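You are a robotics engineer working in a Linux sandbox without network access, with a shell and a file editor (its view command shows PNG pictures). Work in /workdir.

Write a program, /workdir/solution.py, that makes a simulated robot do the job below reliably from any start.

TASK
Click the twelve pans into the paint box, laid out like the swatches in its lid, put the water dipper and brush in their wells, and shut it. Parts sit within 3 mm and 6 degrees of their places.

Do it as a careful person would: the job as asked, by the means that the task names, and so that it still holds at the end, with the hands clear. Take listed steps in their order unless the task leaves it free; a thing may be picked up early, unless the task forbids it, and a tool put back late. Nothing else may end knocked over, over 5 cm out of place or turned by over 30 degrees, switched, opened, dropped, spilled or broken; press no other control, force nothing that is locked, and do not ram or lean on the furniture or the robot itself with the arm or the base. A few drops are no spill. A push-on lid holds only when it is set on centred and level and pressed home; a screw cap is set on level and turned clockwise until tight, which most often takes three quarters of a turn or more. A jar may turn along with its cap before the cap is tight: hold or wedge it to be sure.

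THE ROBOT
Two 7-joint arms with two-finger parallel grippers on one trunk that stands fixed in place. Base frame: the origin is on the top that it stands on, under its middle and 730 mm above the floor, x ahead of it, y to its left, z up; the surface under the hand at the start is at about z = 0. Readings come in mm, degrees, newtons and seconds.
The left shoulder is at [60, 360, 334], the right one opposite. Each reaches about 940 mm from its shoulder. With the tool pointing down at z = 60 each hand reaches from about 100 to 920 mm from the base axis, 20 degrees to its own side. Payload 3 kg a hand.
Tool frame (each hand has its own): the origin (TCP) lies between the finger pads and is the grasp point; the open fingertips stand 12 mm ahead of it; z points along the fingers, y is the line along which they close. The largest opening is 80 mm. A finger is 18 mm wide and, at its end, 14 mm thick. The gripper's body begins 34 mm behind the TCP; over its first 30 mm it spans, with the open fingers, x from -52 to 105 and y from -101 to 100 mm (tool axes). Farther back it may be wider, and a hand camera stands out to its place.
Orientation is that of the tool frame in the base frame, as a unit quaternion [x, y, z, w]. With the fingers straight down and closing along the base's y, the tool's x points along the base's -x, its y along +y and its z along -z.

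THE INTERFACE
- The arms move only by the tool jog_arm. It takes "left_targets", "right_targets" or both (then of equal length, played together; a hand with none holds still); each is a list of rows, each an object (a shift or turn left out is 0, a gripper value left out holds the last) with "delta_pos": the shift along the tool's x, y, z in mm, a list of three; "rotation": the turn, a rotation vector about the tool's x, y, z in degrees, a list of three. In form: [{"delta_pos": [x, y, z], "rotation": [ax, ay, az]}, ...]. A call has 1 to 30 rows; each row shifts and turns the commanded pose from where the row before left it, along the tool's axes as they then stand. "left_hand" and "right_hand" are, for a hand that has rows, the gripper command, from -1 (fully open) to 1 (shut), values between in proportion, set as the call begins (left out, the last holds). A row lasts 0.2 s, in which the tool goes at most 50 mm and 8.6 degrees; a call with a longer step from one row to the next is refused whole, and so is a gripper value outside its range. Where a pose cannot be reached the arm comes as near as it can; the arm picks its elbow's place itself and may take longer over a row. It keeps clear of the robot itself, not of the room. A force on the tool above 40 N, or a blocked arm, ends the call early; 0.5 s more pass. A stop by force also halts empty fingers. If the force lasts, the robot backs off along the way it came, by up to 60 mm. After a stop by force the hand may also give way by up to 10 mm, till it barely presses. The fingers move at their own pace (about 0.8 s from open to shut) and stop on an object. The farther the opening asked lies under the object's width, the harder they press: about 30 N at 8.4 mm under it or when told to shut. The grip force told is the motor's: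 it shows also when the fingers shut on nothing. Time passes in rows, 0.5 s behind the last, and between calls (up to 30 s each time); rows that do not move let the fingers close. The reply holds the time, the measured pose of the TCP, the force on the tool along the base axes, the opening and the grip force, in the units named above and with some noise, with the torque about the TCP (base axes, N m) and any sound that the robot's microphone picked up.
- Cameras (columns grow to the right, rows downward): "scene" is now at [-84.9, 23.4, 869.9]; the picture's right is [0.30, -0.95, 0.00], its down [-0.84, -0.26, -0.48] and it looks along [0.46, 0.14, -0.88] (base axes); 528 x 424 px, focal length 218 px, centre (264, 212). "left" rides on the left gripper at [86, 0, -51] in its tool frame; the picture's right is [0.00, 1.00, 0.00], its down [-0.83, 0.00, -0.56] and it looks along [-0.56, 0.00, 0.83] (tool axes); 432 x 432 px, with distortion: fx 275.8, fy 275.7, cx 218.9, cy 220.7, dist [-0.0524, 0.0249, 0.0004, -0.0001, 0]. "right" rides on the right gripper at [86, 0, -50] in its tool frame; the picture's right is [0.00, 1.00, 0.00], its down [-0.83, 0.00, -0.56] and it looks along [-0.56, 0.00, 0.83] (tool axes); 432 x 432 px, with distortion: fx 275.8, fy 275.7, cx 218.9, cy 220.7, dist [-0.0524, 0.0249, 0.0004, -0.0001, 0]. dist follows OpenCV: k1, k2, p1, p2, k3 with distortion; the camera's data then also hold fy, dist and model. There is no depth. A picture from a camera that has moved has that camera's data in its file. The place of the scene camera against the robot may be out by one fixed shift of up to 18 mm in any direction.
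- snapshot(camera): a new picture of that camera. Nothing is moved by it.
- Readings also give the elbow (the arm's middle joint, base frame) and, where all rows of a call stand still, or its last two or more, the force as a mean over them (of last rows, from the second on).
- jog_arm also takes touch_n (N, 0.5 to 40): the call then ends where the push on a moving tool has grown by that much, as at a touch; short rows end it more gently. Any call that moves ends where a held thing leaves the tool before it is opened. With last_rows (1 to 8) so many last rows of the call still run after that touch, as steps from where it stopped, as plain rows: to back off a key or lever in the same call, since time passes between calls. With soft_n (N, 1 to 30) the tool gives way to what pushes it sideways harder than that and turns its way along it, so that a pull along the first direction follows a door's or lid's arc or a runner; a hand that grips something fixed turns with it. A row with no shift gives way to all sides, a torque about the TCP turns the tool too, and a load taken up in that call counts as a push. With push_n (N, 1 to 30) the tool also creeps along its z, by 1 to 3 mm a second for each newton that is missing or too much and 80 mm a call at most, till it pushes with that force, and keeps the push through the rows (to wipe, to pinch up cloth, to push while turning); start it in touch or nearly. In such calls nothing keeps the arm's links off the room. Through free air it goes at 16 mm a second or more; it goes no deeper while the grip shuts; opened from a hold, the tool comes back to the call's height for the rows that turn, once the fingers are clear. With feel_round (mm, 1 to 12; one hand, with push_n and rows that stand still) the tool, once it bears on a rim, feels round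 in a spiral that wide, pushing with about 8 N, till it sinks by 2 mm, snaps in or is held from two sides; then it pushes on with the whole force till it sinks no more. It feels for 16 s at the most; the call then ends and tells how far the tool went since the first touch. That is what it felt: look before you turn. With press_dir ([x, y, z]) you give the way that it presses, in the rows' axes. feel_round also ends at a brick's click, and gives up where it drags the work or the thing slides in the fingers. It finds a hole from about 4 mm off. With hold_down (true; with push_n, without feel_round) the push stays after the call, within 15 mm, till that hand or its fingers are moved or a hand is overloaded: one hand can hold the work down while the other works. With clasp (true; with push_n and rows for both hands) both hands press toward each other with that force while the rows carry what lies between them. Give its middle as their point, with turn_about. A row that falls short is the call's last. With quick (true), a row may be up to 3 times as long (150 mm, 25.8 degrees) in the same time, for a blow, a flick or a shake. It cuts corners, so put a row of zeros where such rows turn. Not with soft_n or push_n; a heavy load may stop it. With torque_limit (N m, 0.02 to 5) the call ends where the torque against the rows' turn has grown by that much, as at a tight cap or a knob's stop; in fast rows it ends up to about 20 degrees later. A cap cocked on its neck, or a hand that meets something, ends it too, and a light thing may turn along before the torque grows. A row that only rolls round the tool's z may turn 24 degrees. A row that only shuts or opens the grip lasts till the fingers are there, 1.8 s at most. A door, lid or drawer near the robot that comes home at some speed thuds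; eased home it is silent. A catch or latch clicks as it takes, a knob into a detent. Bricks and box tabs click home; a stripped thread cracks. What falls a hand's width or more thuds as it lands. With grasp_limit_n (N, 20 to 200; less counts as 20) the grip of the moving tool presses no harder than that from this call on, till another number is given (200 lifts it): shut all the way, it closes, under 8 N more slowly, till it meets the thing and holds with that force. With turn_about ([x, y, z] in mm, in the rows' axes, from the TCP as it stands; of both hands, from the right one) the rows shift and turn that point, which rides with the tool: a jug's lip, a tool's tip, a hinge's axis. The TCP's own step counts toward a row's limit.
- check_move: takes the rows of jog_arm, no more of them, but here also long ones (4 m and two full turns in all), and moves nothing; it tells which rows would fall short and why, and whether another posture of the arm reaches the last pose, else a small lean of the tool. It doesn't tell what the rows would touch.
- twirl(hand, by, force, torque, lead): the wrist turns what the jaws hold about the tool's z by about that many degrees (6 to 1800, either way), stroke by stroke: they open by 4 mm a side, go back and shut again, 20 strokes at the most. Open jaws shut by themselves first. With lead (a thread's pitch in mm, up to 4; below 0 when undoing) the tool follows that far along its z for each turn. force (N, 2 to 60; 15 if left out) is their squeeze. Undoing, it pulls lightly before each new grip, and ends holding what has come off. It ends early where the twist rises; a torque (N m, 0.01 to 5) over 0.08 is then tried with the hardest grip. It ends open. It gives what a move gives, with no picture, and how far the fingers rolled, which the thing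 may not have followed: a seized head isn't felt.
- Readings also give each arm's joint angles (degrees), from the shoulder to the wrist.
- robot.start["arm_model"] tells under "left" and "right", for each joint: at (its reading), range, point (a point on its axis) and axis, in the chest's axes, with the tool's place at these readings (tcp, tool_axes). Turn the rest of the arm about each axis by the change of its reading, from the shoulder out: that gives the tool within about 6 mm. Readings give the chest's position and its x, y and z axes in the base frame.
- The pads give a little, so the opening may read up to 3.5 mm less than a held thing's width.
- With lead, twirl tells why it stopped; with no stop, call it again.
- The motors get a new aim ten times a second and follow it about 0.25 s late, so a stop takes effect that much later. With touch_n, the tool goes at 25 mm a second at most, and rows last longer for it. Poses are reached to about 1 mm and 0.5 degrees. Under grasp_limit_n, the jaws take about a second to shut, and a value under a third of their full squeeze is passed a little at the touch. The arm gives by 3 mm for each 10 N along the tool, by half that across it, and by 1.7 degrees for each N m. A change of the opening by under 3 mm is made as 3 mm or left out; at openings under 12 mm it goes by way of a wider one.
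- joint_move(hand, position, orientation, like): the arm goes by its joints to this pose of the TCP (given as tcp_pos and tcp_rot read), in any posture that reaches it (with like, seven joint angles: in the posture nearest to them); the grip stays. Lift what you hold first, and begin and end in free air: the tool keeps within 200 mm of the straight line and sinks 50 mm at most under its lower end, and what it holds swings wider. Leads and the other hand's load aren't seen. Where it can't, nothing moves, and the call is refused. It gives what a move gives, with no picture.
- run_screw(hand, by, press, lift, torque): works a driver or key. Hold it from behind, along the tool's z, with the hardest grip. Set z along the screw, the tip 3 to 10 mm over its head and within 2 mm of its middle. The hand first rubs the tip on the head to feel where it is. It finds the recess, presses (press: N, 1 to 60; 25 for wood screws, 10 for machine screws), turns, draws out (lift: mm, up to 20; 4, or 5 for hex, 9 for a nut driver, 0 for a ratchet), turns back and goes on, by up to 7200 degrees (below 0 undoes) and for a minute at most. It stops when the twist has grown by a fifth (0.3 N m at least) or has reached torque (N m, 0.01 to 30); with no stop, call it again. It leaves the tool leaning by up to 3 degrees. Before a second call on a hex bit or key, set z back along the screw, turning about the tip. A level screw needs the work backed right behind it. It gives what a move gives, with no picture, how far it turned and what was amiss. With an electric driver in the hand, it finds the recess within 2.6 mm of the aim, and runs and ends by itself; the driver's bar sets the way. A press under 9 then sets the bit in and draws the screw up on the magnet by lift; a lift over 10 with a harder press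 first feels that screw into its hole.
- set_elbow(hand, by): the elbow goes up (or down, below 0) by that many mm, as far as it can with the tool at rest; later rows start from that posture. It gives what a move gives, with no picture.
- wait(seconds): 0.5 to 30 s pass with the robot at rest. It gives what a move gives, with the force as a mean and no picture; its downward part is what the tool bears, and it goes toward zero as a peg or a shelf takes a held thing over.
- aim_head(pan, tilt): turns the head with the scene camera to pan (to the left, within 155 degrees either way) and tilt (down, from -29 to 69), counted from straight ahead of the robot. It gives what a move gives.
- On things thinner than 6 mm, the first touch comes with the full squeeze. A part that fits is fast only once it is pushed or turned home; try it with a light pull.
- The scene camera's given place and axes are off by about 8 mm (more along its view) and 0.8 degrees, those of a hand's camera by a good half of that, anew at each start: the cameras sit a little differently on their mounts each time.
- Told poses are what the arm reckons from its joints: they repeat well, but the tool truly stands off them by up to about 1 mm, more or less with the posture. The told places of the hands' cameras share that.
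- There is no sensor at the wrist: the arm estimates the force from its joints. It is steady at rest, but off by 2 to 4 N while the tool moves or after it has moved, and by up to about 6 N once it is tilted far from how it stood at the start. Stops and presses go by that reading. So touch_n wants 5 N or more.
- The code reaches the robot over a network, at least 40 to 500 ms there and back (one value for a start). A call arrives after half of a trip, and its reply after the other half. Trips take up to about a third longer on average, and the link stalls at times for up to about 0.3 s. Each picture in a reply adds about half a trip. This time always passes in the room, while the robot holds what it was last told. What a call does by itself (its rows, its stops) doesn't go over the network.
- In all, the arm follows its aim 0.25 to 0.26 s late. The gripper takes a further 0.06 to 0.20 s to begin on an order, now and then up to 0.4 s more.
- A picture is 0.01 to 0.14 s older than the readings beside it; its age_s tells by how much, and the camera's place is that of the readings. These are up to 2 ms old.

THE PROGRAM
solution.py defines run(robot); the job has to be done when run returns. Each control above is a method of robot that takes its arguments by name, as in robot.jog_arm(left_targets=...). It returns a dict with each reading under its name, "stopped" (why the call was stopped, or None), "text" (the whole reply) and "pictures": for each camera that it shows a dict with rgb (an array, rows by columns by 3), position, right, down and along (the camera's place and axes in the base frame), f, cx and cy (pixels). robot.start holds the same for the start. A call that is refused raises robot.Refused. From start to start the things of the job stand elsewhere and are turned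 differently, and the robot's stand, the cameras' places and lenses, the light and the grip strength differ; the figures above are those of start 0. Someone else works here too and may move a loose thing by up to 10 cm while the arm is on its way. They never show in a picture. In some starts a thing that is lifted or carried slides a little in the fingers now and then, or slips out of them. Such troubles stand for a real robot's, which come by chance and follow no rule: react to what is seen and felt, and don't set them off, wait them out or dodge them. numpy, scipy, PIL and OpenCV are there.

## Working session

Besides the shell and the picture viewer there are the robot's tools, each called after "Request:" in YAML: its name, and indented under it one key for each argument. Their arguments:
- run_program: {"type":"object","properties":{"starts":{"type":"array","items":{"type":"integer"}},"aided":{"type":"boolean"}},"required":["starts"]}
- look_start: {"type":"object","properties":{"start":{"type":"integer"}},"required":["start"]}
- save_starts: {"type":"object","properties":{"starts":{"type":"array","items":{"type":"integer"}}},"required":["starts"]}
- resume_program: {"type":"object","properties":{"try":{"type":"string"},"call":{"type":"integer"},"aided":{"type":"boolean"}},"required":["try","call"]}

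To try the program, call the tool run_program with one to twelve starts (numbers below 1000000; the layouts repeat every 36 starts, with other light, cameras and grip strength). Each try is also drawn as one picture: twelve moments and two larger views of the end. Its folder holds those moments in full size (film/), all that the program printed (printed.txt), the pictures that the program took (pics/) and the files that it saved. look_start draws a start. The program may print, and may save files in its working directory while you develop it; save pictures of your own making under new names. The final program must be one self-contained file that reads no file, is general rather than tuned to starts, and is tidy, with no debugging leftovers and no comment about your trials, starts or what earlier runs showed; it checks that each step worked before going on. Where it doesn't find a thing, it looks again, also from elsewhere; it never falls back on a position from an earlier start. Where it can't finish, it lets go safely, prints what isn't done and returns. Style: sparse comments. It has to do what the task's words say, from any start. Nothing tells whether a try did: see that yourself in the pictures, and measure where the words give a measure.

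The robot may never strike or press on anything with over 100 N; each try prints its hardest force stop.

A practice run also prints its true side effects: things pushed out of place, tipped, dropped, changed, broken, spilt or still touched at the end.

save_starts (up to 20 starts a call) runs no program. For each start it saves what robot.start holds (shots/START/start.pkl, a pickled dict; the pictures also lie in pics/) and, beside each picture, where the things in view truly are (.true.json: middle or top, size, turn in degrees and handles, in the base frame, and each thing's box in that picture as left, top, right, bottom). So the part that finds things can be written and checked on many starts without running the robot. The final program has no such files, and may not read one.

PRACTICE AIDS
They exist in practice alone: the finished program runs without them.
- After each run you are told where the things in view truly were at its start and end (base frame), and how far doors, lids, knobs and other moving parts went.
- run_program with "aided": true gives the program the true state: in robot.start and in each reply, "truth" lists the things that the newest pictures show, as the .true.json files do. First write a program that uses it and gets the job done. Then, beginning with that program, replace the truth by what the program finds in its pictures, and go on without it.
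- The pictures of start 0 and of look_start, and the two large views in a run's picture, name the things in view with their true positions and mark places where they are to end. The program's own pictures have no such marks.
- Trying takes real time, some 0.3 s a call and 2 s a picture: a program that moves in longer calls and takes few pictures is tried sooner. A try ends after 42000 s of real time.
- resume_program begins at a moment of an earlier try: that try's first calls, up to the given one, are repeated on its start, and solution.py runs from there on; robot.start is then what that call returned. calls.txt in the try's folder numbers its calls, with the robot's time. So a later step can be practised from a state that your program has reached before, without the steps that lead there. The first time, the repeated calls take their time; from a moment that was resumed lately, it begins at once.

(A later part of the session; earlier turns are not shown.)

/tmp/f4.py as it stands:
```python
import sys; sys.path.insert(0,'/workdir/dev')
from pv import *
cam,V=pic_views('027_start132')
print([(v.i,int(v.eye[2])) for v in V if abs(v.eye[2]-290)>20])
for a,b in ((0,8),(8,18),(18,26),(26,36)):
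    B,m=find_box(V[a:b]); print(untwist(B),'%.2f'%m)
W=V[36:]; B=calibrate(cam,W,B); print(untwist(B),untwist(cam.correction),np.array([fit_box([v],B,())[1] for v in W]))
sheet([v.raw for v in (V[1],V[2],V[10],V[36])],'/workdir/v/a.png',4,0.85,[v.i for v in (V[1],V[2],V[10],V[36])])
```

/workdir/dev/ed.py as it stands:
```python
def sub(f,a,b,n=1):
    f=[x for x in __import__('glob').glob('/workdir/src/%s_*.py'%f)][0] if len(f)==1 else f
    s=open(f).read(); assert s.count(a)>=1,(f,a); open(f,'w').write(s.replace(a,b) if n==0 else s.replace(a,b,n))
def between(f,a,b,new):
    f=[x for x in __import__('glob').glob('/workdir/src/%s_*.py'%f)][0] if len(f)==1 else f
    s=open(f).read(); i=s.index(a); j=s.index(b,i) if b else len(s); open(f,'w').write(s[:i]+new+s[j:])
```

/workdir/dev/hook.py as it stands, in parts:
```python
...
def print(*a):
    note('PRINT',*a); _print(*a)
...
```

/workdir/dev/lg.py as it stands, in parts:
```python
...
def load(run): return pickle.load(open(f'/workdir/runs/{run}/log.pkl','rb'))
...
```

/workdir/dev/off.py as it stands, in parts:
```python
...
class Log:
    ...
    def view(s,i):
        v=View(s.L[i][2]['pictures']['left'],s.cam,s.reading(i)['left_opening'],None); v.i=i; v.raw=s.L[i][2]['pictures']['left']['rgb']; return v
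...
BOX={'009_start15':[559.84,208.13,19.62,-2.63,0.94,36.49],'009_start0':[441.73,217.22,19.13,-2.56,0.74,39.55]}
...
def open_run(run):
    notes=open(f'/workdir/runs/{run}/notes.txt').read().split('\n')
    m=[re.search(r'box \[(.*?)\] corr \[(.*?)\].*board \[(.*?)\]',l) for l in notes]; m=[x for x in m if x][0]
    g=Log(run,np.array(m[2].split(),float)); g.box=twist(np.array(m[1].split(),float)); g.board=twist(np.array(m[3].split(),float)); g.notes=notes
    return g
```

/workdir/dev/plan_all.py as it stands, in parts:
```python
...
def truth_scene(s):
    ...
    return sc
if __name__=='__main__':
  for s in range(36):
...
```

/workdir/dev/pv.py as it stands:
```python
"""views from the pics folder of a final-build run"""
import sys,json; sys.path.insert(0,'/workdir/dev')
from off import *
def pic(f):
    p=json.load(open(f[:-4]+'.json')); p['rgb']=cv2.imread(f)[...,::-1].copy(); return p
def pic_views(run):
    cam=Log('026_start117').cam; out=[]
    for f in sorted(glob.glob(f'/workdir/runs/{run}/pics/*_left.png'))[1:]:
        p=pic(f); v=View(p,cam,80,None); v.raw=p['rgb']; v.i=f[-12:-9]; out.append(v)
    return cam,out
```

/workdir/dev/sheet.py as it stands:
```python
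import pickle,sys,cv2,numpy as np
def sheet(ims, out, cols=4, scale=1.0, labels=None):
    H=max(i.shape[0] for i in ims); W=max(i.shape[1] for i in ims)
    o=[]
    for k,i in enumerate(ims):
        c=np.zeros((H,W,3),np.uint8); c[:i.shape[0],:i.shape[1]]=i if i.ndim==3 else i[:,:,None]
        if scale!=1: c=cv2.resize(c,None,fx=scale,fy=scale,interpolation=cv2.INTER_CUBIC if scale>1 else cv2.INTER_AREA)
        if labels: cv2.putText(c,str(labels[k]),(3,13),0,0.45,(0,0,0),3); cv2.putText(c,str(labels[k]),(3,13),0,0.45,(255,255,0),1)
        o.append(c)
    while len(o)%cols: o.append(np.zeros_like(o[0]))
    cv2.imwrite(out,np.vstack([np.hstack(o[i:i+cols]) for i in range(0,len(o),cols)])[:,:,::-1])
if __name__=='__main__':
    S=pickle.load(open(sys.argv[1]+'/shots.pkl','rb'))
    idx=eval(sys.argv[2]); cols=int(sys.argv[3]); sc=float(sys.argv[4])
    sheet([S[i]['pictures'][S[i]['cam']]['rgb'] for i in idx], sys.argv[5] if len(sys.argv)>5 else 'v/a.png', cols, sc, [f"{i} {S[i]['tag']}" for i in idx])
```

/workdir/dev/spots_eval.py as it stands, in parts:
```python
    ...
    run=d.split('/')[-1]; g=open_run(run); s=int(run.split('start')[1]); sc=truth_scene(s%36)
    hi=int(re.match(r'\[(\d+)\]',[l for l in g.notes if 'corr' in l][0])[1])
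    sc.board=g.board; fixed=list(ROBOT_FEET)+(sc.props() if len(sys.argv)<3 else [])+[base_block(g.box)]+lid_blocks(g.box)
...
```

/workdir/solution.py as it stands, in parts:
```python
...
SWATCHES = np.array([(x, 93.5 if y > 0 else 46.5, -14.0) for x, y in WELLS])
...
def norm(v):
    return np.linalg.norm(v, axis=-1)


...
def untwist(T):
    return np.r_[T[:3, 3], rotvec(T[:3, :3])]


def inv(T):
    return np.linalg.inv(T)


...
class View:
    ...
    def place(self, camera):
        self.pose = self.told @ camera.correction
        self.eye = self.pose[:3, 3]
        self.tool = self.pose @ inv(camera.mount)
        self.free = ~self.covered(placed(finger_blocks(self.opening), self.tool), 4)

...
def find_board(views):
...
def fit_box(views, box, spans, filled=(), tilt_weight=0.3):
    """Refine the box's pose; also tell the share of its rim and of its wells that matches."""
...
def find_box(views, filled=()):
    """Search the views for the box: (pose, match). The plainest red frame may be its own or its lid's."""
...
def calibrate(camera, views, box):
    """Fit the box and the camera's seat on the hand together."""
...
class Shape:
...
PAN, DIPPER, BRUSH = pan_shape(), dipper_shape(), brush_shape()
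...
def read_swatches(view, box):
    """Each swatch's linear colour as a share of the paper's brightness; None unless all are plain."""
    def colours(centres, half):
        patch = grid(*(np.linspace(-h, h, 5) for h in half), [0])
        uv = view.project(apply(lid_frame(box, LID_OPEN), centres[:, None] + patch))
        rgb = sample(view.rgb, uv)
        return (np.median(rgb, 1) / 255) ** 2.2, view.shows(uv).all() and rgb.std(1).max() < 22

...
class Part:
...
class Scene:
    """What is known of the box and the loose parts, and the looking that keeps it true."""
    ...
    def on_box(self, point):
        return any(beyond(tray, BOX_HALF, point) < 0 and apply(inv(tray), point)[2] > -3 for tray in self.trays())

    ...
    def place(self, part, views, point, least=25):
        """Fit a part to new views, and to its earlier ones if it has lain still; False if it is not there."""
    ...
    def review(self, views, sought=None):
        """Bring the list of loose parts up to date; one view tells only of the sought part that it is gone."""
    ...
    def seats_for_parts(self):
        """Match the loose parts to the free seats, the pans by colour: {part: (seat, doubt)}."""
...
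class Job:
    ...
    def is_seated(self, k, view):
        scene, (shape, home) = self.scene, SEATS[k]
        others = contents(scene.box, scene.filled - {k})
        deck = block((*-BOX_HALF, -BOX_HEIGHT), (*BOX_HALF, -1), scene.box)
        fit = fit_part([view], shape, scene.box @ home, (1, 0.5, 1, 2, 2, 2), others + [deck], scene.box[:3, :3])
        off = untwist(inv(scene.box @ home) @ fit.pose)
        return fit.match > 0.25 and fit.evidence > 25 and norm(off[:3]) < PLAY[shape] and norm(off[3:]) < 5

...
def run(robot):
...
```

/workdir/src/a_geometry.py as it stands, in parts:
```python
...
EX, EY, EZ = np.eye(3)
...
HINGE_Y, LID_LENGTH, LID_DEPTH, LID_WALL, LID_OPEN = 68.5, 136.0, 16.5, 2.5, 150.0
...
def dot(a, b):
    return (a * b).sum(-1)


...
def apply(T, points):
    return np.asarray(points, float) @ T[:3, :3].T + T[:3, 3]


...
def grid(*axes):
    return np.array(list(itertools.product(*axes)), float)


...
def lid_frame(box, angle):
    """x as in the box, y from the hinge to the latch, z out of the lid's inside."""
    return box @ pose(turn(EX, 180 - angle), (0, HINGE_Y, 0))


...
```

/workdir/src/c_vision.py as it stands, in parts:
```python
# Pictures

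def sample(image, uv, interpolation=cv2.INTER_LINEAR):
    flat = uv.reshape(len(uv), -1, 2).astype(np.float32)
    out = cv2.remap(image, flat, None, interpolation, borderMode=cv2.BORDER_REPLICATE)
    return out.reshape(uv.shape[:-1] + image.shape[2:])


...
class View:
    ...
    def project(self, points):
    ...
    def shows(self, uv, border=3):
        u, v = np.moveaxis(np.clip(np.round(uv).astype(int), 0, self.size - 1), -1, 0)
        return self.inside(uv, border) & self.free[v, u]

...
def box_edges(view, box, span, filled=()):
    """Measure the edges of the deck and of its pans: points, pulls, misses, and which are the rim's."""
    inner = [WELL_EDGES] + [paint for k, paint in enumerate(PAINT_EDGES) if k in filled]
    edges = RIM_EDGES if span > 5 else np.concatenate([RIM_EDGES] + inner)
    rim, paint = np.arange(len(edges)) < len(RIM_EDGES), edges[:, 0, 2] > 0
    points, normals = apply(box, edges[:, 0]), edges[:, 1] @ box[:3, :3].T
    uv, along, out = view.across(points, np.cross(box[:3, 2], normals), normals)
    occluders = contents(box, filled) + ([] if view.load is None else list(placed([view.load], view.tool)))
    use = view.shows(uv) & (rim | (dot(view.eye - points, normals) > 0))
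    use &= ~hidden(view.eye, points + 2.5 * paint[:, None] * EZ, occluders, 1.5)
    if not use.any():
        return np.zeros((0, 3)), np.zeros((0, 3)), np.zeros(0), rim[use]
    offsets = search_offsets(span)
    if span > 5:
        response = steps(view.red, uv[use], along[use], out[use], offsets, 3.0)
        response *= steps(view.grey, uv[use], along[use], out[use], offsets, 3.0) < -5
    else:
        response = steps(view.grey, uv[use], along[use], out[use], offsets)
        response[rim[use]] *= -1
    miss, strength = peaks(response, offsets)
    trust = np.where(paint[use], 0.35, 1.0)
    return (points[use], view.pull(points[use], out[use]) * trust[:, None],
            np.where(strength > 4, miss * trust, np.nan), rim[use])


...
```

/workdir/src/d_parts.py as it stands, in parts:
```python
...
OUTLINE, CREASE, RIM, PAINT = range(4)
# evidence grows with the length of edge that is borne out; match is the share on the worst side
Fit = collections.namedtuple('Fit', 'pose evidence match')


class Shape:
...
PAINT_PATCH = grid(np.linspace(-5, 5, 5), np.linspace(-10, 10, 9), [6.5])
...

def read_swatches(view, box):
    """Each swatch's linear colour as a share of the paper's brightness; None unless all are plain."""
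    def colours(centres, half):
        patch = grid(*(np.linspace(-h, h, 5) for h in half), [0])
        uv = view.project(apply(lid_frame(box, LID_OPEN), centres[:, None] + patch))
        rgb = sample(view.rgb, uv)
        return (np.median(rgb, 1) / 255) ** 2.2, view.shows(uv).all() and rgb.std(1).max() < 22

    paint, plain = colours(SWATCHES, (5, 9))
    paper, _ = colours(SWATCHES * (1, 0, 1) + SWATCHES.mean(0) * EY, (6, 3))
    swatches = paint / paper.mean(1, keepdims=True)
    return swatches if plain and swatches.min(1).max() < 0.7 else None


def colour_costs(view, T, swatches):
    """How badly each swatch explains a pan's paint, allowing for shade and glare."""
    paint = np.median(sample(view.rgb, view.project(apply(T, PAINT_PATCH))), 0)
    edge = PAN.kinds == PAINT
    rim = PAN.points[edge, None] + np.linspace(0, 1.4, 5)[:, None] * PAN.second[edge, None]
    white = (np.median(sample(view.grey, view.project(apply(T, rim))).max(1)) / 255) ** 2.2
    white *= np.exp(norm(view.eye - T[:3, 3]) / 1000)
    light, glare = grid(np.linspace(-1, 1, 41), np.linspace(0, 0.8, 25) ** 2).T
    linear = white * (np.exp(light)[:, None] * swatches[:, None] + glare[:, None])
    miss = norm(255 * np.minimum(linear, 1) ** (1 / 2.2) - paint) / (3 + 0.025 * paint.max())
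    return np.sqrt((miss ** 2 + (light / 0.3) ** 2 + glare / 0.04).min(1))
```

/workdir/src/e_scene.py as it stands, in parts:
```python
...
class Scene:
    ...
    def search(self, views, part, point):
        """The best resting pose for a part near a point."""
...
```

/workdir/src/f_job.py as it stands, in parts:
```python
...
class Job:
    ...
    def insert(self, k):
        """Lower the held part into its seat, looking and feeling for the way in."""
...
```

View /workdir/v/a.png

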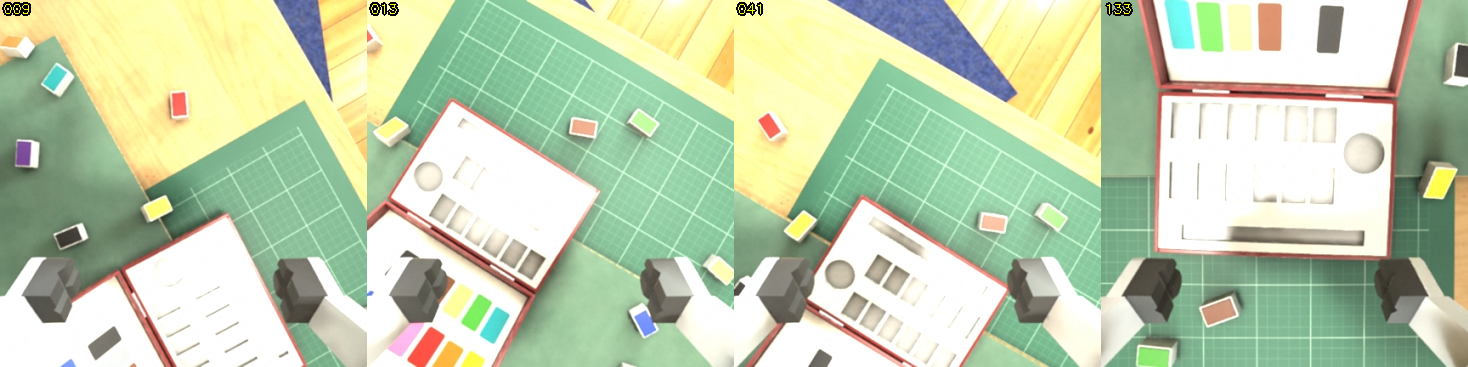

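```bash
cd /workdir && cat > /tmp/f5.py <<'EOF'
import glob,cv2,numpy as np,sys
sys.path.insert(0,'/workdir/dev')
from sheet import sheet
R={}
for d in sorted(glob.glob('runs/02*')):
    F=sorted(glob.glob(d+'/pics/*_left.png'))
    if len(F)<16: continue
    I=[cv2.imread(f) for f in F[:16]]
    sc=cv2.imread(d+'/pics/000_scene.png'); rt=cv2.imread(d+'/pics/000_right.png')
    R[d.split('start')[1]]=(round(np.mean([(i.min(2)>250).mean() for i in I[9:15]]),3),int(np.mean([i.mean() for i in I[1:9]])),int(np.mean([i.mean() for i in I[9:15]])),int(I[0].mean()),int(rt.mean()),int(sc.mean()))
S=sorted(R.items(),key=lambda x:-x[1][0]); print(len(S)); print(*S[:9],sep='\n'); print('darkest',*sorted(R.items(),key=lambda x:x[1][1])[:4],sep='\n')
F=sorted(glob.glob('runs/027_start132/pics/*_left.png')); print([int(cv2.imread(f).mean()) for f in F])
G=F[-5:]+['runs/027_start132/pics/000_%s.png'%c for c in('left','right','scene')]
sheet([cv2.resize(cv2.imread(f)[...,::-1],(432,432)) for f in G],'v/a.png',4,0.7,[f[-13:] for f in G])
EOF
python3 /tmp/f5.py
```

```text
55
('132', (np.float64(0.091), 188, 187, 187, 107, 107))
('127', (np.float64(0.062), 137, 148, 139, 112, 106))
('59', (np.float64(0.06), 126, 147, 132, 122, 123))
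('56', (np.float64(0.038), 130, 142, 129, 128, 130))
('63', (np.float64(0.037), 135, 141, 131, 123, 116))
('58', (np.float64(0.032), 127, 132, 147, 128, 115))
('110', (np.float64(0.027), 140, 137, 140, 121, 110))
('121', (np.float64(0.026), 145, 142, 141, 116, 112))
('92', (np.float64(0.022), 134, 134, 139, 129, 118))
darkest
('71', (np.float64(0.0), 94, 103, 102, 105, 113))
('57', (np.float64(0.0), 102, 100, 103, 138, 130))
('130', (np.float64(0.0), 108, 113, 102, 117, 109))
('69', (np.float64(0.001), 111, 126, 114, 130, 123))
[187, 210, 189, 195, 194, 175, 185, 184, 176, 175, 189, 198, 176, 192, 193, 180, 172, 191, 174, 195, 188, 194, 185, 177, 183, 184, 185, 170, 198, 194, 186, 174, 193, 166, 169, 185, 172, 181, 198, 196, 196, 185, 203]
```

View /workdir/v/a.png

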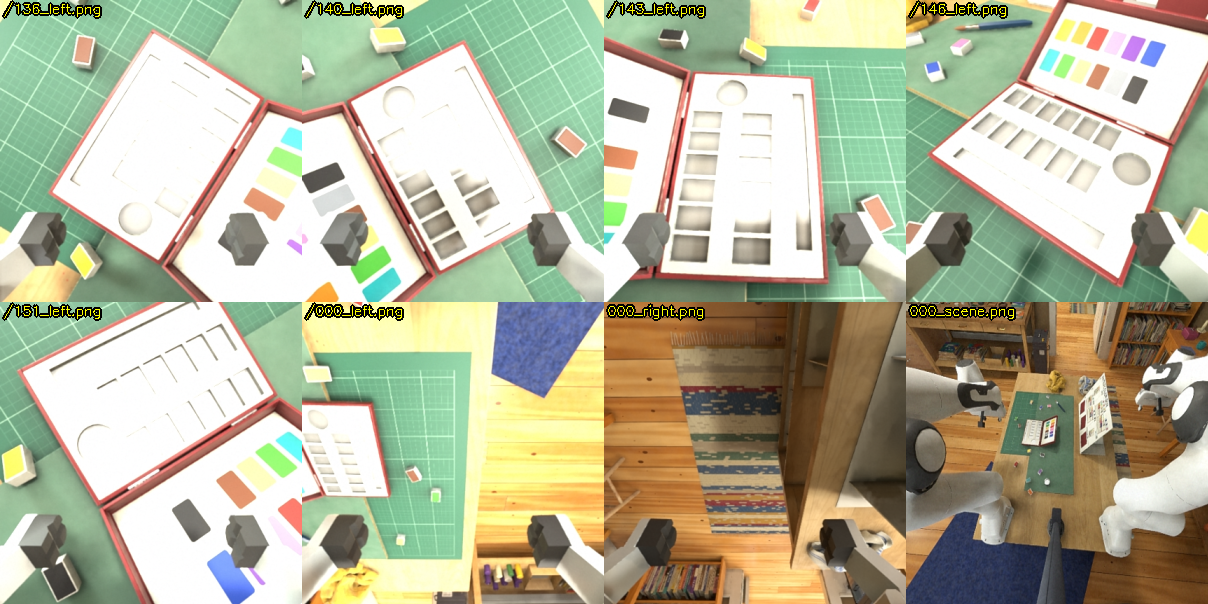

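Request:
save_starts:
  starts: [1000,1001,1002,1003,1004,1005,1006,1007,1008,1009,1010,1011,1012,1013,1014,1015,1016,1017,1018,1019]

```text
shots/1000: start.pkl, pics/000_scene.true.json, pics/000_right.true.json, pics/000_left.true.json
shots/1001: start.pkl, pics/000_scene.true.json, pics/000_right.true.json, pics/000_left.true.json
shots/1002: start.pkl, pics/000_scene.true.json, pics/000_right.true.json, pics/000_left.true.json
shots/1003: start.pkl, pics/000_scene.true.json, pics/000_right.true.json, pics/000_left.true.json
shots/1004: start.pkl, pics/000_scene.true.json, pics/000_right.true.json, pics/000_left.true.json
shots/1005: start.pkl, pics/000_scene.true.json, pics/000_right.true.json, pics/000_left.true.json
shots/1006: start.pkl, pics/000_scene.true.json, pics/000_right.true.json, pics/000_left.true.json
shots/1007: start.pkl, pics/000_scene.true.json, pics/000_right.true.json, pics/000_left.true.json
shots/1008: start.pkl, pics/000_scene.true.json, pics/000_right.true.json, pics/000_left.true.json
shots/1009: start.pkl, pics/000_scene.true.json, pics/000_right.true.json, pics/000_left.true.json
shots/1010: start.pkl, pics/000_scene.true.json, pics/000_right.true.json, pics/000_left.true.json
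shots/1011: start.pkl, pics/000_scene.true.json, pics/000_right.true.json, pics/000_left.true.json
shots/1012: start.pkl, pics/000_scene.true.json, pics/000_right.true.json, pics/000_left.true.json
shots/1013: start.pkl, pics/000_scene.true.json, pics/000_right.true.json, pics/000_left.true.json
shots/1014: start.pkl, pics/000_scene.true.json, pics/000_right.true.json, pics/000_left.true.json
shots/1015: start.pkl, pics/000_scene.true.json, pics/000_right.true.json, pics/000_left.true.json
shots/1016: start.pkl, pics/000_scene.true.json, pics/000_right.true.json, pics/000_left.true.json
shots/1017: start.pkl, pics/000_scene.true.json, pics/000_right.true.json, pics/000_left.true.json
shots/1018: start.pkl, pics/000_scene.true.json, pics/000_right.true.json, pics/000_left.true.json
shots/1019: start.pkl, pics/000_scene.true.json, pics/000_right.true.json, pics/000_left.true.json
```

```bash
cd /workdir && cat > dev/expo.py <<'EOF'
import glob,cv2,numpy as np,re
R={}
for f in glob.glob('shots/*/pics/000_*.png')+glob.glob('runs/*/pics/000_*.png'):
    s=int(re.search(r'(\d+)/pics',f)[1]); c=f.split('_')[-1][:-4]
    if (s,c) not in R: R[s,c]=int(cv2.imread(f).mean())
for c in ('left','right','scene'):
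    S=sorted((v,s) for (s,k),v in R.items() if k==c); print(c,len(S),'low',S[:6],'high',S[-8:])
EOF
python3 dev/expo.py
```

```text
left 111 low [(93, 19), (95, 12), (95, 124), (99, 11), (102, 71), (102, 130)] high [(140, 110), (141, 121), (142, 15), (142, 35), (146, 27), (147, 58), (148, 4), (187, 132)]
right 111 low [(96, 120), (96, 1007), (97, 1009), (98, 9), (101, 62), (102, 67)] high [(142, 1011), (142, 1016), (143, 5), (144, 16), (144, 68), (150, 1008), (159, 111), (161, 1001)]
scene 111 low [(94, 26), (95, 120), (98, 122), (103, 10), (103, 52), (103, 1012)] high [(131, 123), (133, 68), (133, 109), (133, 118), (133, 1005), (135, 3), (136, 1), (141, 1007)]
```

```bash
cd /workdir && rm -rf dev/src_run027 && cp -r src dev/src_run027 && cp solution.py dev/solution_run027.py && cat > dev/gain_eval.py <<'EOF'
"""replay the vision of logged runs with the pictures rescaled to a given mean brightness"""
import sys,os; sys.path.insert(0,'/workdir/dev')
import off
from plan_all import *
off.note=lambda *a:None
NAMES='yellow orange red pink purple blue teal green beige brown gray black'.split()
def replay(run,mean):
    g=open_run(run); s=int(run.split('start')[1]); tr=truth_scene(s%36); C=g.cam.correction.copy()
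    P=[g.L[i][2]['pictures']['left'] for i in g.snaps]; k=mean/np.mean([p['rgb'].mean() for p in P[:8]]) if mean else 1
    for p in P: p['rgb']=np.clip(p['rgb']*k,0,255).astype(np.uint8)
    hi=int(re.match(r'\[(\d+)\]',[l for l in g.notes if 'corr' in l][0])[1]); g.cam.correction=np.eye(4)
    V=[g.view(i) for i in g.snaps if i<=hi]; box,m=find_box(V[:8]); out=f'{s} find {m:.2f}'
    if norm(untwist(inv(box)@g.box))>35: return out+' WRONG BOX'
    box=calibrate(g.cam,V[8:14],box); out+=' cal %.2f %s'%(np.median([fit_box([v],box,())[1] for v in V[8:14]]),untwist(inv(g.box)@box)[:3].round(1))
    for v in V: v.place(g.cam)
    sc=Scene(g.robot); sc.box=box; sc.board=find_board(V[:8]); sc.swatches=read_swatches(V[-1],box)
    if norm(untwist(inv(sc.board)@g.board))>4: out+=' BOARD'
    if sc.swatches is None: return out+' NO SWATCHES'
    sc.review(V[:14]); seats=sc.seats_for_parts(); used=set()
    for t in tr.parts:
        near=[p for p in sc.parts if p.shape is t.shape and norm((p.pose-t.pose)[:2,3])<8]; used|=set(near)
        if not near: out+=' -'+t.name[:5]
        elif t.shape is PAN and near[0].colours and seats.get(near[0],(None,))[0]!=NAMES.index(t.name.split()[0]): out+=' ?'+t.name[:5]
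    out+=' extra %d |'%len(set(sc.parts)-used); filled=set(); T=[]; Z=[]; margins=[]
    for l in g.notes:
        m=re.match(r'\[(\d+)\]\s+(STOW pan (\d+) 0\S+ \[(.*?)\]|seated (\d+)|track box)',l)
        if not m: continue
        v=g.view(max(j for j in g.snaps if j<=int(m[1])))
        if m[3]:
            p=Part(PAN); sc.parts=[]; at=np.array(m[4].split(),float)
            if sc.on_box(at): continue
            if not sc.place(p,[v],at): out+=' -'+NAMES[int(m[3])]
            elif p.colours:
                c=p.colours[0]; o=np.delete(c,int(m[3])); margins.append((round(float(o.min()-c[int(m[3])]),1),NAMES[int(m[3])]))
        elif m[5]:
            sc.filled.add(int(m[5])); j=Job.__new__(Job); j.scene=sc; Z.append((int(m[5]),j.is_seated(int(m[5]),v)))
        elif v.opening>70:
            b,mm=fit_box([v],sc.box,(4,2.5,2),sc.filled,3.0); sc.box=b; T.append(mm)
    return out+' colour %s track %.2f unseated %s'%(sorted(margins)[:2],min(T),[k for k,ok in Z if not ok])
if __name__=='__main__':
    for s in sys.argv[2:]: print(replay(s,float(sys.argv[1])),flush=True)
EOF
R="026_start111 026_start115 026_start117 026_start118"
(python3 dev/gain_eval.py 195 $R > /tmp/g1.txt 2>&1; python3 dev/gain_eval.py 0 $R > /tmp/g0.txt 2>&1) & (python3 dev/gain_eval.py 162 $R > /tmp/g2.txt 2>&1; python3 dev/gain_eval.py 75 $R > /tmp/g3.txt 2>&1); wait; for i in 0 3 2 1; do echo g$i; tail -4 /tmp/g$i.txt | cut -c1-220; done
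```

```text
g0
111 find 0.94 cal 0.93 [-0.  0.  0.] extra 0 | colour [(1.4, 'gray'), (1.9, 'beige')] track 0.81 unseated []
115 find 0.92 cal 0.96 [-0.  0. -0.] extra 0 | colour [(2.3, 'beige'), (2.3, 'beige')] track 0.81 unseated []
117 find 0.95 cal 0.96 [-0.  0.  0.] extra 0 | colour [(1.8, 'gray'), (2.0, 'beige')] track 0.82 unseated []
118 find 0.94 cal 0.96 [ 0.  0. -0.] extra 1 | colour [(1.3, 'gray'), (1.6, 'beige')] track 0.82 unseated []
g3
111 find 0.94 cal 0.87 [-0.  0.  0.] extra 0 | colour [(1.1, 'yellow'), (1.2, 'yellow')] track 0.77 unseated []
115 find 0.92 cal 0.96 [-0.  0. -0.] extra 0 | colour [(2.2, 'gray'), (2.3, 'beige')] track 0.81 unseated []
117 find 0.95 cal 0.96 [-0.  0.  0.] extra 0 | colour [(1.9, 'gray'), (2.0, 'beige')] track 0.82 unseated []
118 find 0.94 cal 0.94 [-0.  0. -0.] -water extra 1 | colour [(1.6, 'beige'), (1.6, 'gray')] track 0.82 unseated []
g2
111 find 0.94 cal 0.81 [-0.   0.   0.3] extra 0 | colour [(-1.5, 'pink'), (0.2, 'gray')] track 0.67 unseated []
115 find 0.92 cal 0.83 [-0.   0.   0.2] extra 0 | colour [(0.9, 'beige'), (0.9, 'yellow')] track 0.72 unseated []
117 find 0.95 cal 0.87 [-0.   0.   0.2] extra 0 | colour [(1.9, 'beige'), (2.2, 'gray')] track 0.71 unseated []
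118 find 0.94 cal 0.79 [0.  0.  0.4] extra 1 | colour [(0.8, 'pink'), (0.9, 'beige')] track 0.64 unseated []
g1
111 find 0.91 cal 0.60 [-0.1  0.   0.4] NO SWATCHES
115 find 0.91 cal 0.60 [-0.1  0.1  0.4] NO SWATCHES
117 find 0.95 cal 0.72 [-0.   0.   0.4] NO SWATCHES
118 find 0.87 cal 0.58 [0.  0.  0.6] NO SWATCHES
```

```bash
cd /workdir && cat > /tmp/e5.py <<'EOF'
import sys; sys.path.insert(0,'/workdir/dev')
from ed import *
sub('c', "# Pictures\n", "# Pictures\n\nBURNT_OUT = 246\n\n")
sub('c', '''    use = view.shows(uv) & (rim | (dot(view.eye - points, normals) > 0))
''', '''    legible = sample(cv2.erode(view.grey, np.ones((5, 5))), uv) < BURNT_OUT - 10
    use = view.shows(uv) & (rim | legible & (dot(view.eye - points, normals) > 0))
''')
between('d', "def read_swatches(view, box):", None, '''def read_swatches(view, box):
    """The swatches' linear colours as shares of the paper's brightness; None unless all are plain."""
    def colours(centres, half):
        patch = grid(*(np.linspace(-h, h, 5) for h in half), [0])
        uv = view.project(apply(lid_frame(box, LID_OPEN), centres[:, None] + patch))
        rgb = sample(view.rgb, uv)
        return np.median(rgb, 1), view.shows(uv).all() and rgb.std(1).max() < 22

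    paint, plain = colours(SWATCHES, (5, 9))
    paper, _ = colours(SWATCHES * (1, 0, 1) + SWATCHES.mean(0) * EY, (6, 3))
    shares = (paint / paper.mean(1, keepdims=True)) ** 2.2
    return Swatches(shares, paint > BURNT_OUT) if plain and np.median(shares.min(1)) < 0.5 else None


def colour_costs(view, T, swatches):
    """How badly each swatch explains a pan's paint, allowing for shade, glare and burnt-out pixels."""
    paint = np.median(sample(view.rgb, view.project(apply(T, PAINT_PATCH))), 0)
    edge = PAN.kinds == PAINT
    rim = PAN.points[edge, None] + np.linspace(0, 1.4, 5)[:, None] * PAN.second[edge, None]
    white = (np.median(sample(view.grey, view.project(apply(T, rim))).max(1)) / 255) ** 2.2
    white *= np.exp(norm(view.eye - T[:3, 3]) / 1000)
    light, glare = grid(np.linspace(-3.3, 3.3, 67), np.linspace(0, 0.8, 25) ** 2).T
    gain = np.exp(light * (0.3 + swatches.burnt.mean()))
    linear = white * (gain[:, None] * swatches.shares[:, None] + glare[:, None])
    miss = (255 * np.minimum(linear, 1) ** (1 / 2.2) - paint) / (3 + 0.025 * paint.max())
    miss[swatches.burnt[:, None] & (miss < 0)] *= SOFT
    return np.sqrt((dot(miss, miss) + light ** 2 + glare / 0.04).min(1))
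SOFT = float(__import__('os').environ.get('SOFT', 0.15))
''')
sub('d', "Fit = collections.namedtuple('Fit', 'pose evidence match')\n", "Fit = collections.namedtuple('Fit', 'pose evidence match')\nSwatches = collections.namedtuple('Swatches', 'shares burnt')\n")
EOF
python3 /tmp/e5.py
R="026_start111 026_start115 026_start117 026_start118"
(python3 dev/gain_eval.py 195 $R > /tmp/g1.txt 2>&1; python3 dev/gain_eval.py 0 $R > /tmp/g0.txt 2>&1) & (python3 dev/gain_eval.py 162 $R > /tmp/g2.txt 2>&1; python3 /tmp/f4.py >/tmp/g3.txt); wait; for i in 0 2 1 3; do echo g$i; tail -5 /tmp/g$i.txt | cut -c1-220; done
```

```text
g0
111 find 0.94 cal 0.94 [-0.  0.  0.] extra 0 | colour [(1.4, 'gray'), (1.5, 'yellow')] track 0.81 unseated []
115 find 0.92 cal 0.96 [-0.  0. -0.] extra 0 | colour [(2.1, 'beige'), (2.1, 'beige')] track 0.81 unseated []
117 find 0.95 cal 0.96 [-0.  0.  0.] extra 0 | colour [(1.8, 'gray'), (2.1, 'beige')] track 0.82 unseated []
118 find 0.94 cal 0.96 [ 0.  0. -0.] extra 1 | colour [(1.3, 'gray'), (1.6, 'beige')] track 0.82 unseated []
g2
111 find 0.94 cal 0.95 [-0.   0.   0.2] extra 0 | colour [(0.2, 'yellow'), (0.2, 'yellow')] track 0.81 unseated []
115 find 0.92 cal 0.96 [-0.   0.   0.2] extra 0 | colour [(0.4, 'yellow'), (1.6, 'beige')] track 0.81 unseated []
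117 find 0.95 cal 0.96 [-0.   0.   0.1] extra 0 | colour [(1.9, 'beige'), (2.1, 'orange')] track 0.82 unseated []
118 find 0.94 cal 0.93 [0.  0.  0.4] extra 1 | colour [(1.4, 'beige'), (1.4, 'gray')] track 0.82 unseated []
g1
111 find 0.91 cal 0.83 [-0.1  0.   0.4] extra 0 | colour [(-0.7, 'yellow'), (-0.6, 'yellow')] track 0.81 unseated []
115 find 0.93 cal 0.87 [-0.1  0.1  0.3] -gray  extra 0 | colour [(-0.3, 'yellow'), (1.0, 'pink')] track 0.81 unseated []
117 find 0.95 cal 0.95 [-0.   0.   0.4] extra 0 | colour [(0.5, 'gray'), (1.2, 'orange')] track 0.82 unseated []
118 find 0.85 cal 0.81 [-0.   0.   0.5] -pink  extra 1 | colour [(0.3, 'yellow'), (0.7, 'gray')] track 0.68 unseated []
g3
[544.86 230.28  32.92  -0.45   1.66 177.82] 0.86
[544.72 230.74  32.88   2.06   1.9  177.72] 0.76
[544.77 230.18  32.95  -0.48   1.54 177.83] 0.87
[544.77 230.58  32.51   1.89   1.83 177.74] 0.79
[551.83 226.66  22.62   0.25   1.78 177.89] [ 3.17  5.21  8.26 -0.14  0.22 -0.12] [0.69 0.64 0.85 0.72 0.79 0.57]
```

```bash
cd /workdir && cat > /tmp/c3.py <<'EOF'
import sys,os; sys.path.insert(0,'/workdir/dev')
import off
from plan_all import *
off.note=lambda *a:None
D={}
for run in ['026_start%d'%s for s in (104,106,110,111,112,115,117,118)]+['024_start63','024_start92','025_start100','025_start102']:
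    g=open_run(run); P={i:g.L[i][2]['pictures']['left'] for i in g.snaps}; raw={i:P[i]['rgb'] for i in P}
    base=np.mean([raw[i].mean() for i in g.snaps[:8]]); hi=int(re.match(r'\[(\d+)\]',[l for l in g.notes if 'corr' in l][0])[1])
    sc=Scene(g.robot); sc.box,sc.board=g.box,g.board; sc.swatches=read_swatches(g.view(hi),g.box); F=[]
    for l in g.notes:
        m=re.match(r'\[(\d+)\] STOW pan (\d+) 0\S+ \[(.*?)\]',l)
        if m:
            i=max(j for j in g.snaps if j<=int(m[1])); p=Part(PAN)
            if sc.place(p,[g.view(i)],np.array(m[3].split(),float)) and p.colours: F.append((i,int(m[2]),p.pose))
    for mean in (0,150,170,195):
        for i in P: P[i]['rgb']=np.clip(raw[i]*(mean/base if mean else 1),0,255).astype(np.uint8)
        sw=read_swatches(g.view(hi),g.box); rows=[]
        for i,k,T in F:
            view=g.view(i); paint = np.median(sample(view.rgb, view.project(apply(T, PAINT_PATCH))), 0); edge = PAN.kinds == PAINT
            rim = PAN.points[edge, None] + np.linspace(0, 1.4, 5)[:, None] * PAN.second[edge, None]
            white = (np.median(sample(view.grey, view.project(apply(T, rim))).max(1)) / 255) ** 2.2
            rows.append((k,paint,white,norm(view.eye - T[:3, 3])))
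        D[run,mean]=(tuple(sw),rows)
pickle.dump(D,open('/tmp/col.pkl','wb'))
EOF
python3 /tmp/c3.py; cat > /tmp/c4.py <<'EOF'
import pickle,numpy as np,itertools
D=pickle.load(open('/tmp/col.pkl','rb'))
light,glare=np.array(list(itertools.product(np.linspace(-3.3,3.3,67),np.linspace(0,0.8,25)**2))).T
def cost(paint,white,dist,sh,bu,soft,spread,shift):
    gain=np.exp(light*(0.3+spread*bu.mean())-shift*bu.mean()); lin=white*np.exp(dist/1000)*(gain[:,None]*sh[:,None]+glare[:,None])
    miss=(255*np.minimum(lin,1)**(1/2.2)-paint)/(3+0.025*paint.max()); miss[bu[:,None]&(miss<0)]*=soft
    return np.sqrt(((miss**2).sum(-1)+light**2+glare/0.04).min(1))
for par in [(1,0,0),(0.15,0,0),(0.15,0.5,0),(0.15,1,0),(0.15,0,1.5),(0.15,0.5,1.5),(0.05,0.5,1.5),(0.3,0.5,1.5),(0.15,0,2.5),(0.15,0.5,2.5),(0.15,1,2.5)]:
    out=[]
    for mean in (0,150,170,195):
        M,Q=[],[]
        for (r,m),((sh,bu),rows) in D.items():
            if m!=mean: continue
            C={k:cost(p,w,d,sh,bu,*par) for k,p,w,d in rows}
            M.append(min(np.delete(c,k).min()-c[k] for k,c in C.items())); Q.append(min(C[i][j]+C[j][i]-C[i][i]-C[j][j] for i in C for j in C if i<j))
        out.append('%4.1f/%4.1f pair %4.1f/%4.1f'%(min(M),np.mean(M),min(Q),np.mean(Q)))
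    print('%-17s'%str(par),' | '.join(out))
EOF
python3 /tmp/c4.py
```

```text
(1, 0, 0)          1.2/ 1.9 pair  2.7/ 6.0 | -0.2/ 1.5 pair  1.2/ 5.5 | -2.4/ 0.2 pair -0.5/ 4.6 | -3.0/-0.4 pair -0.7/ 3.1
(0.15, 0, 0)       1.2/ 1.9 pair  2.7/ 5.9 |  0.1/ 1.6 pair  1.2/ 4.3 | -1.9/ 0.8 pair -0.5/ 3.3 | -2.6/ 0.0 pair -0.7/ 2.2
(0.15, 0.5, 0)     1.2/ 1.8 pair  2.7/ 5.8 |  0.1/ 1.5 pair  1.3/ 3.9 | -1.9/ 0.7 pair -0.2/ 2.8 | -2.6/-0.2 pair -0.3/ 1.8
(0.15, 1, 0)       1.2/ 1.8 pair  2.7/ 5.7 |  0.0/ 1.3 pair  1.4/ 3.6 | -1.9/ 0.5 pair -0.1/ 2.6 | -2.6/-0.2 pair -0.0/ 1.5
(0.15, 0, 1.5)     1.2/ 1.8 pair  2.7/ 5.8 |  0.3/ 1.5 pair  1.1/ 3.9 | -1.5/ 0.5 pair -0.5/ 2.6 | -1.8/-0.6 pair -0.7/ 1.3
(0.15, 0.5, 1.5)   1.2/ 1.8 pair  2.7/ 5.7 |  0.2/ 1.4 pair  1.1/ 3.7 | -1.6/ 0.4 pair -0.4/ 2.4 | -2.0/-0.5 pair -0.4/ 1.2
(0.05, 0.5, 1.5)   1.2/ 1.8 pair  2.7/ 5.7 |  0.2/ 1.3 pair  1.1/ 3.5 | -1.6/ 0.2 pair -0.4/ 2.1 | -2.0/-0.9 pair -0.4/ 1.0
(0.3, 0.5, 1.5)    1.2/ 1.8 pair  2.7/ 5.8 |  0.2/ 1.5 pair  1.1/ 4.1 | -1.6/ 0.7 pair -0.4/ 2.8 | -2.0/-0.2 pair -0.4/ 1.7
(0.15, 0, 2.5)     1.2/ 1.7 pair  2.7/ 5.7 |  0.2/ 1.1 pair  1.1/ 3.5 | -1.2/-0.0 pair -0.3/ 2.0 | -1.9/-1.1 pair -0.4/ 0.6
(0.15, 0.5, 2.5)   1.2/ 1.7 pair  2.7/ 5.6 |  0.2/ 1.1 pair  1.1/ 3.3 | -1.3/ 0.1 pair -0.4/ 1.9 | -1.6/-0.9 pair -0.4/ 0.8
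(0.15, 1, 2.5)     1.2/ 1.7 pair  2.7/ 5.6 |  0.2/ 1.1 pair  1.1/ 3.2 | -1.4/ 0.1 pair -0.2/ 1.8 | -1.8/-0.7 pair -0.1/ 0.9
```

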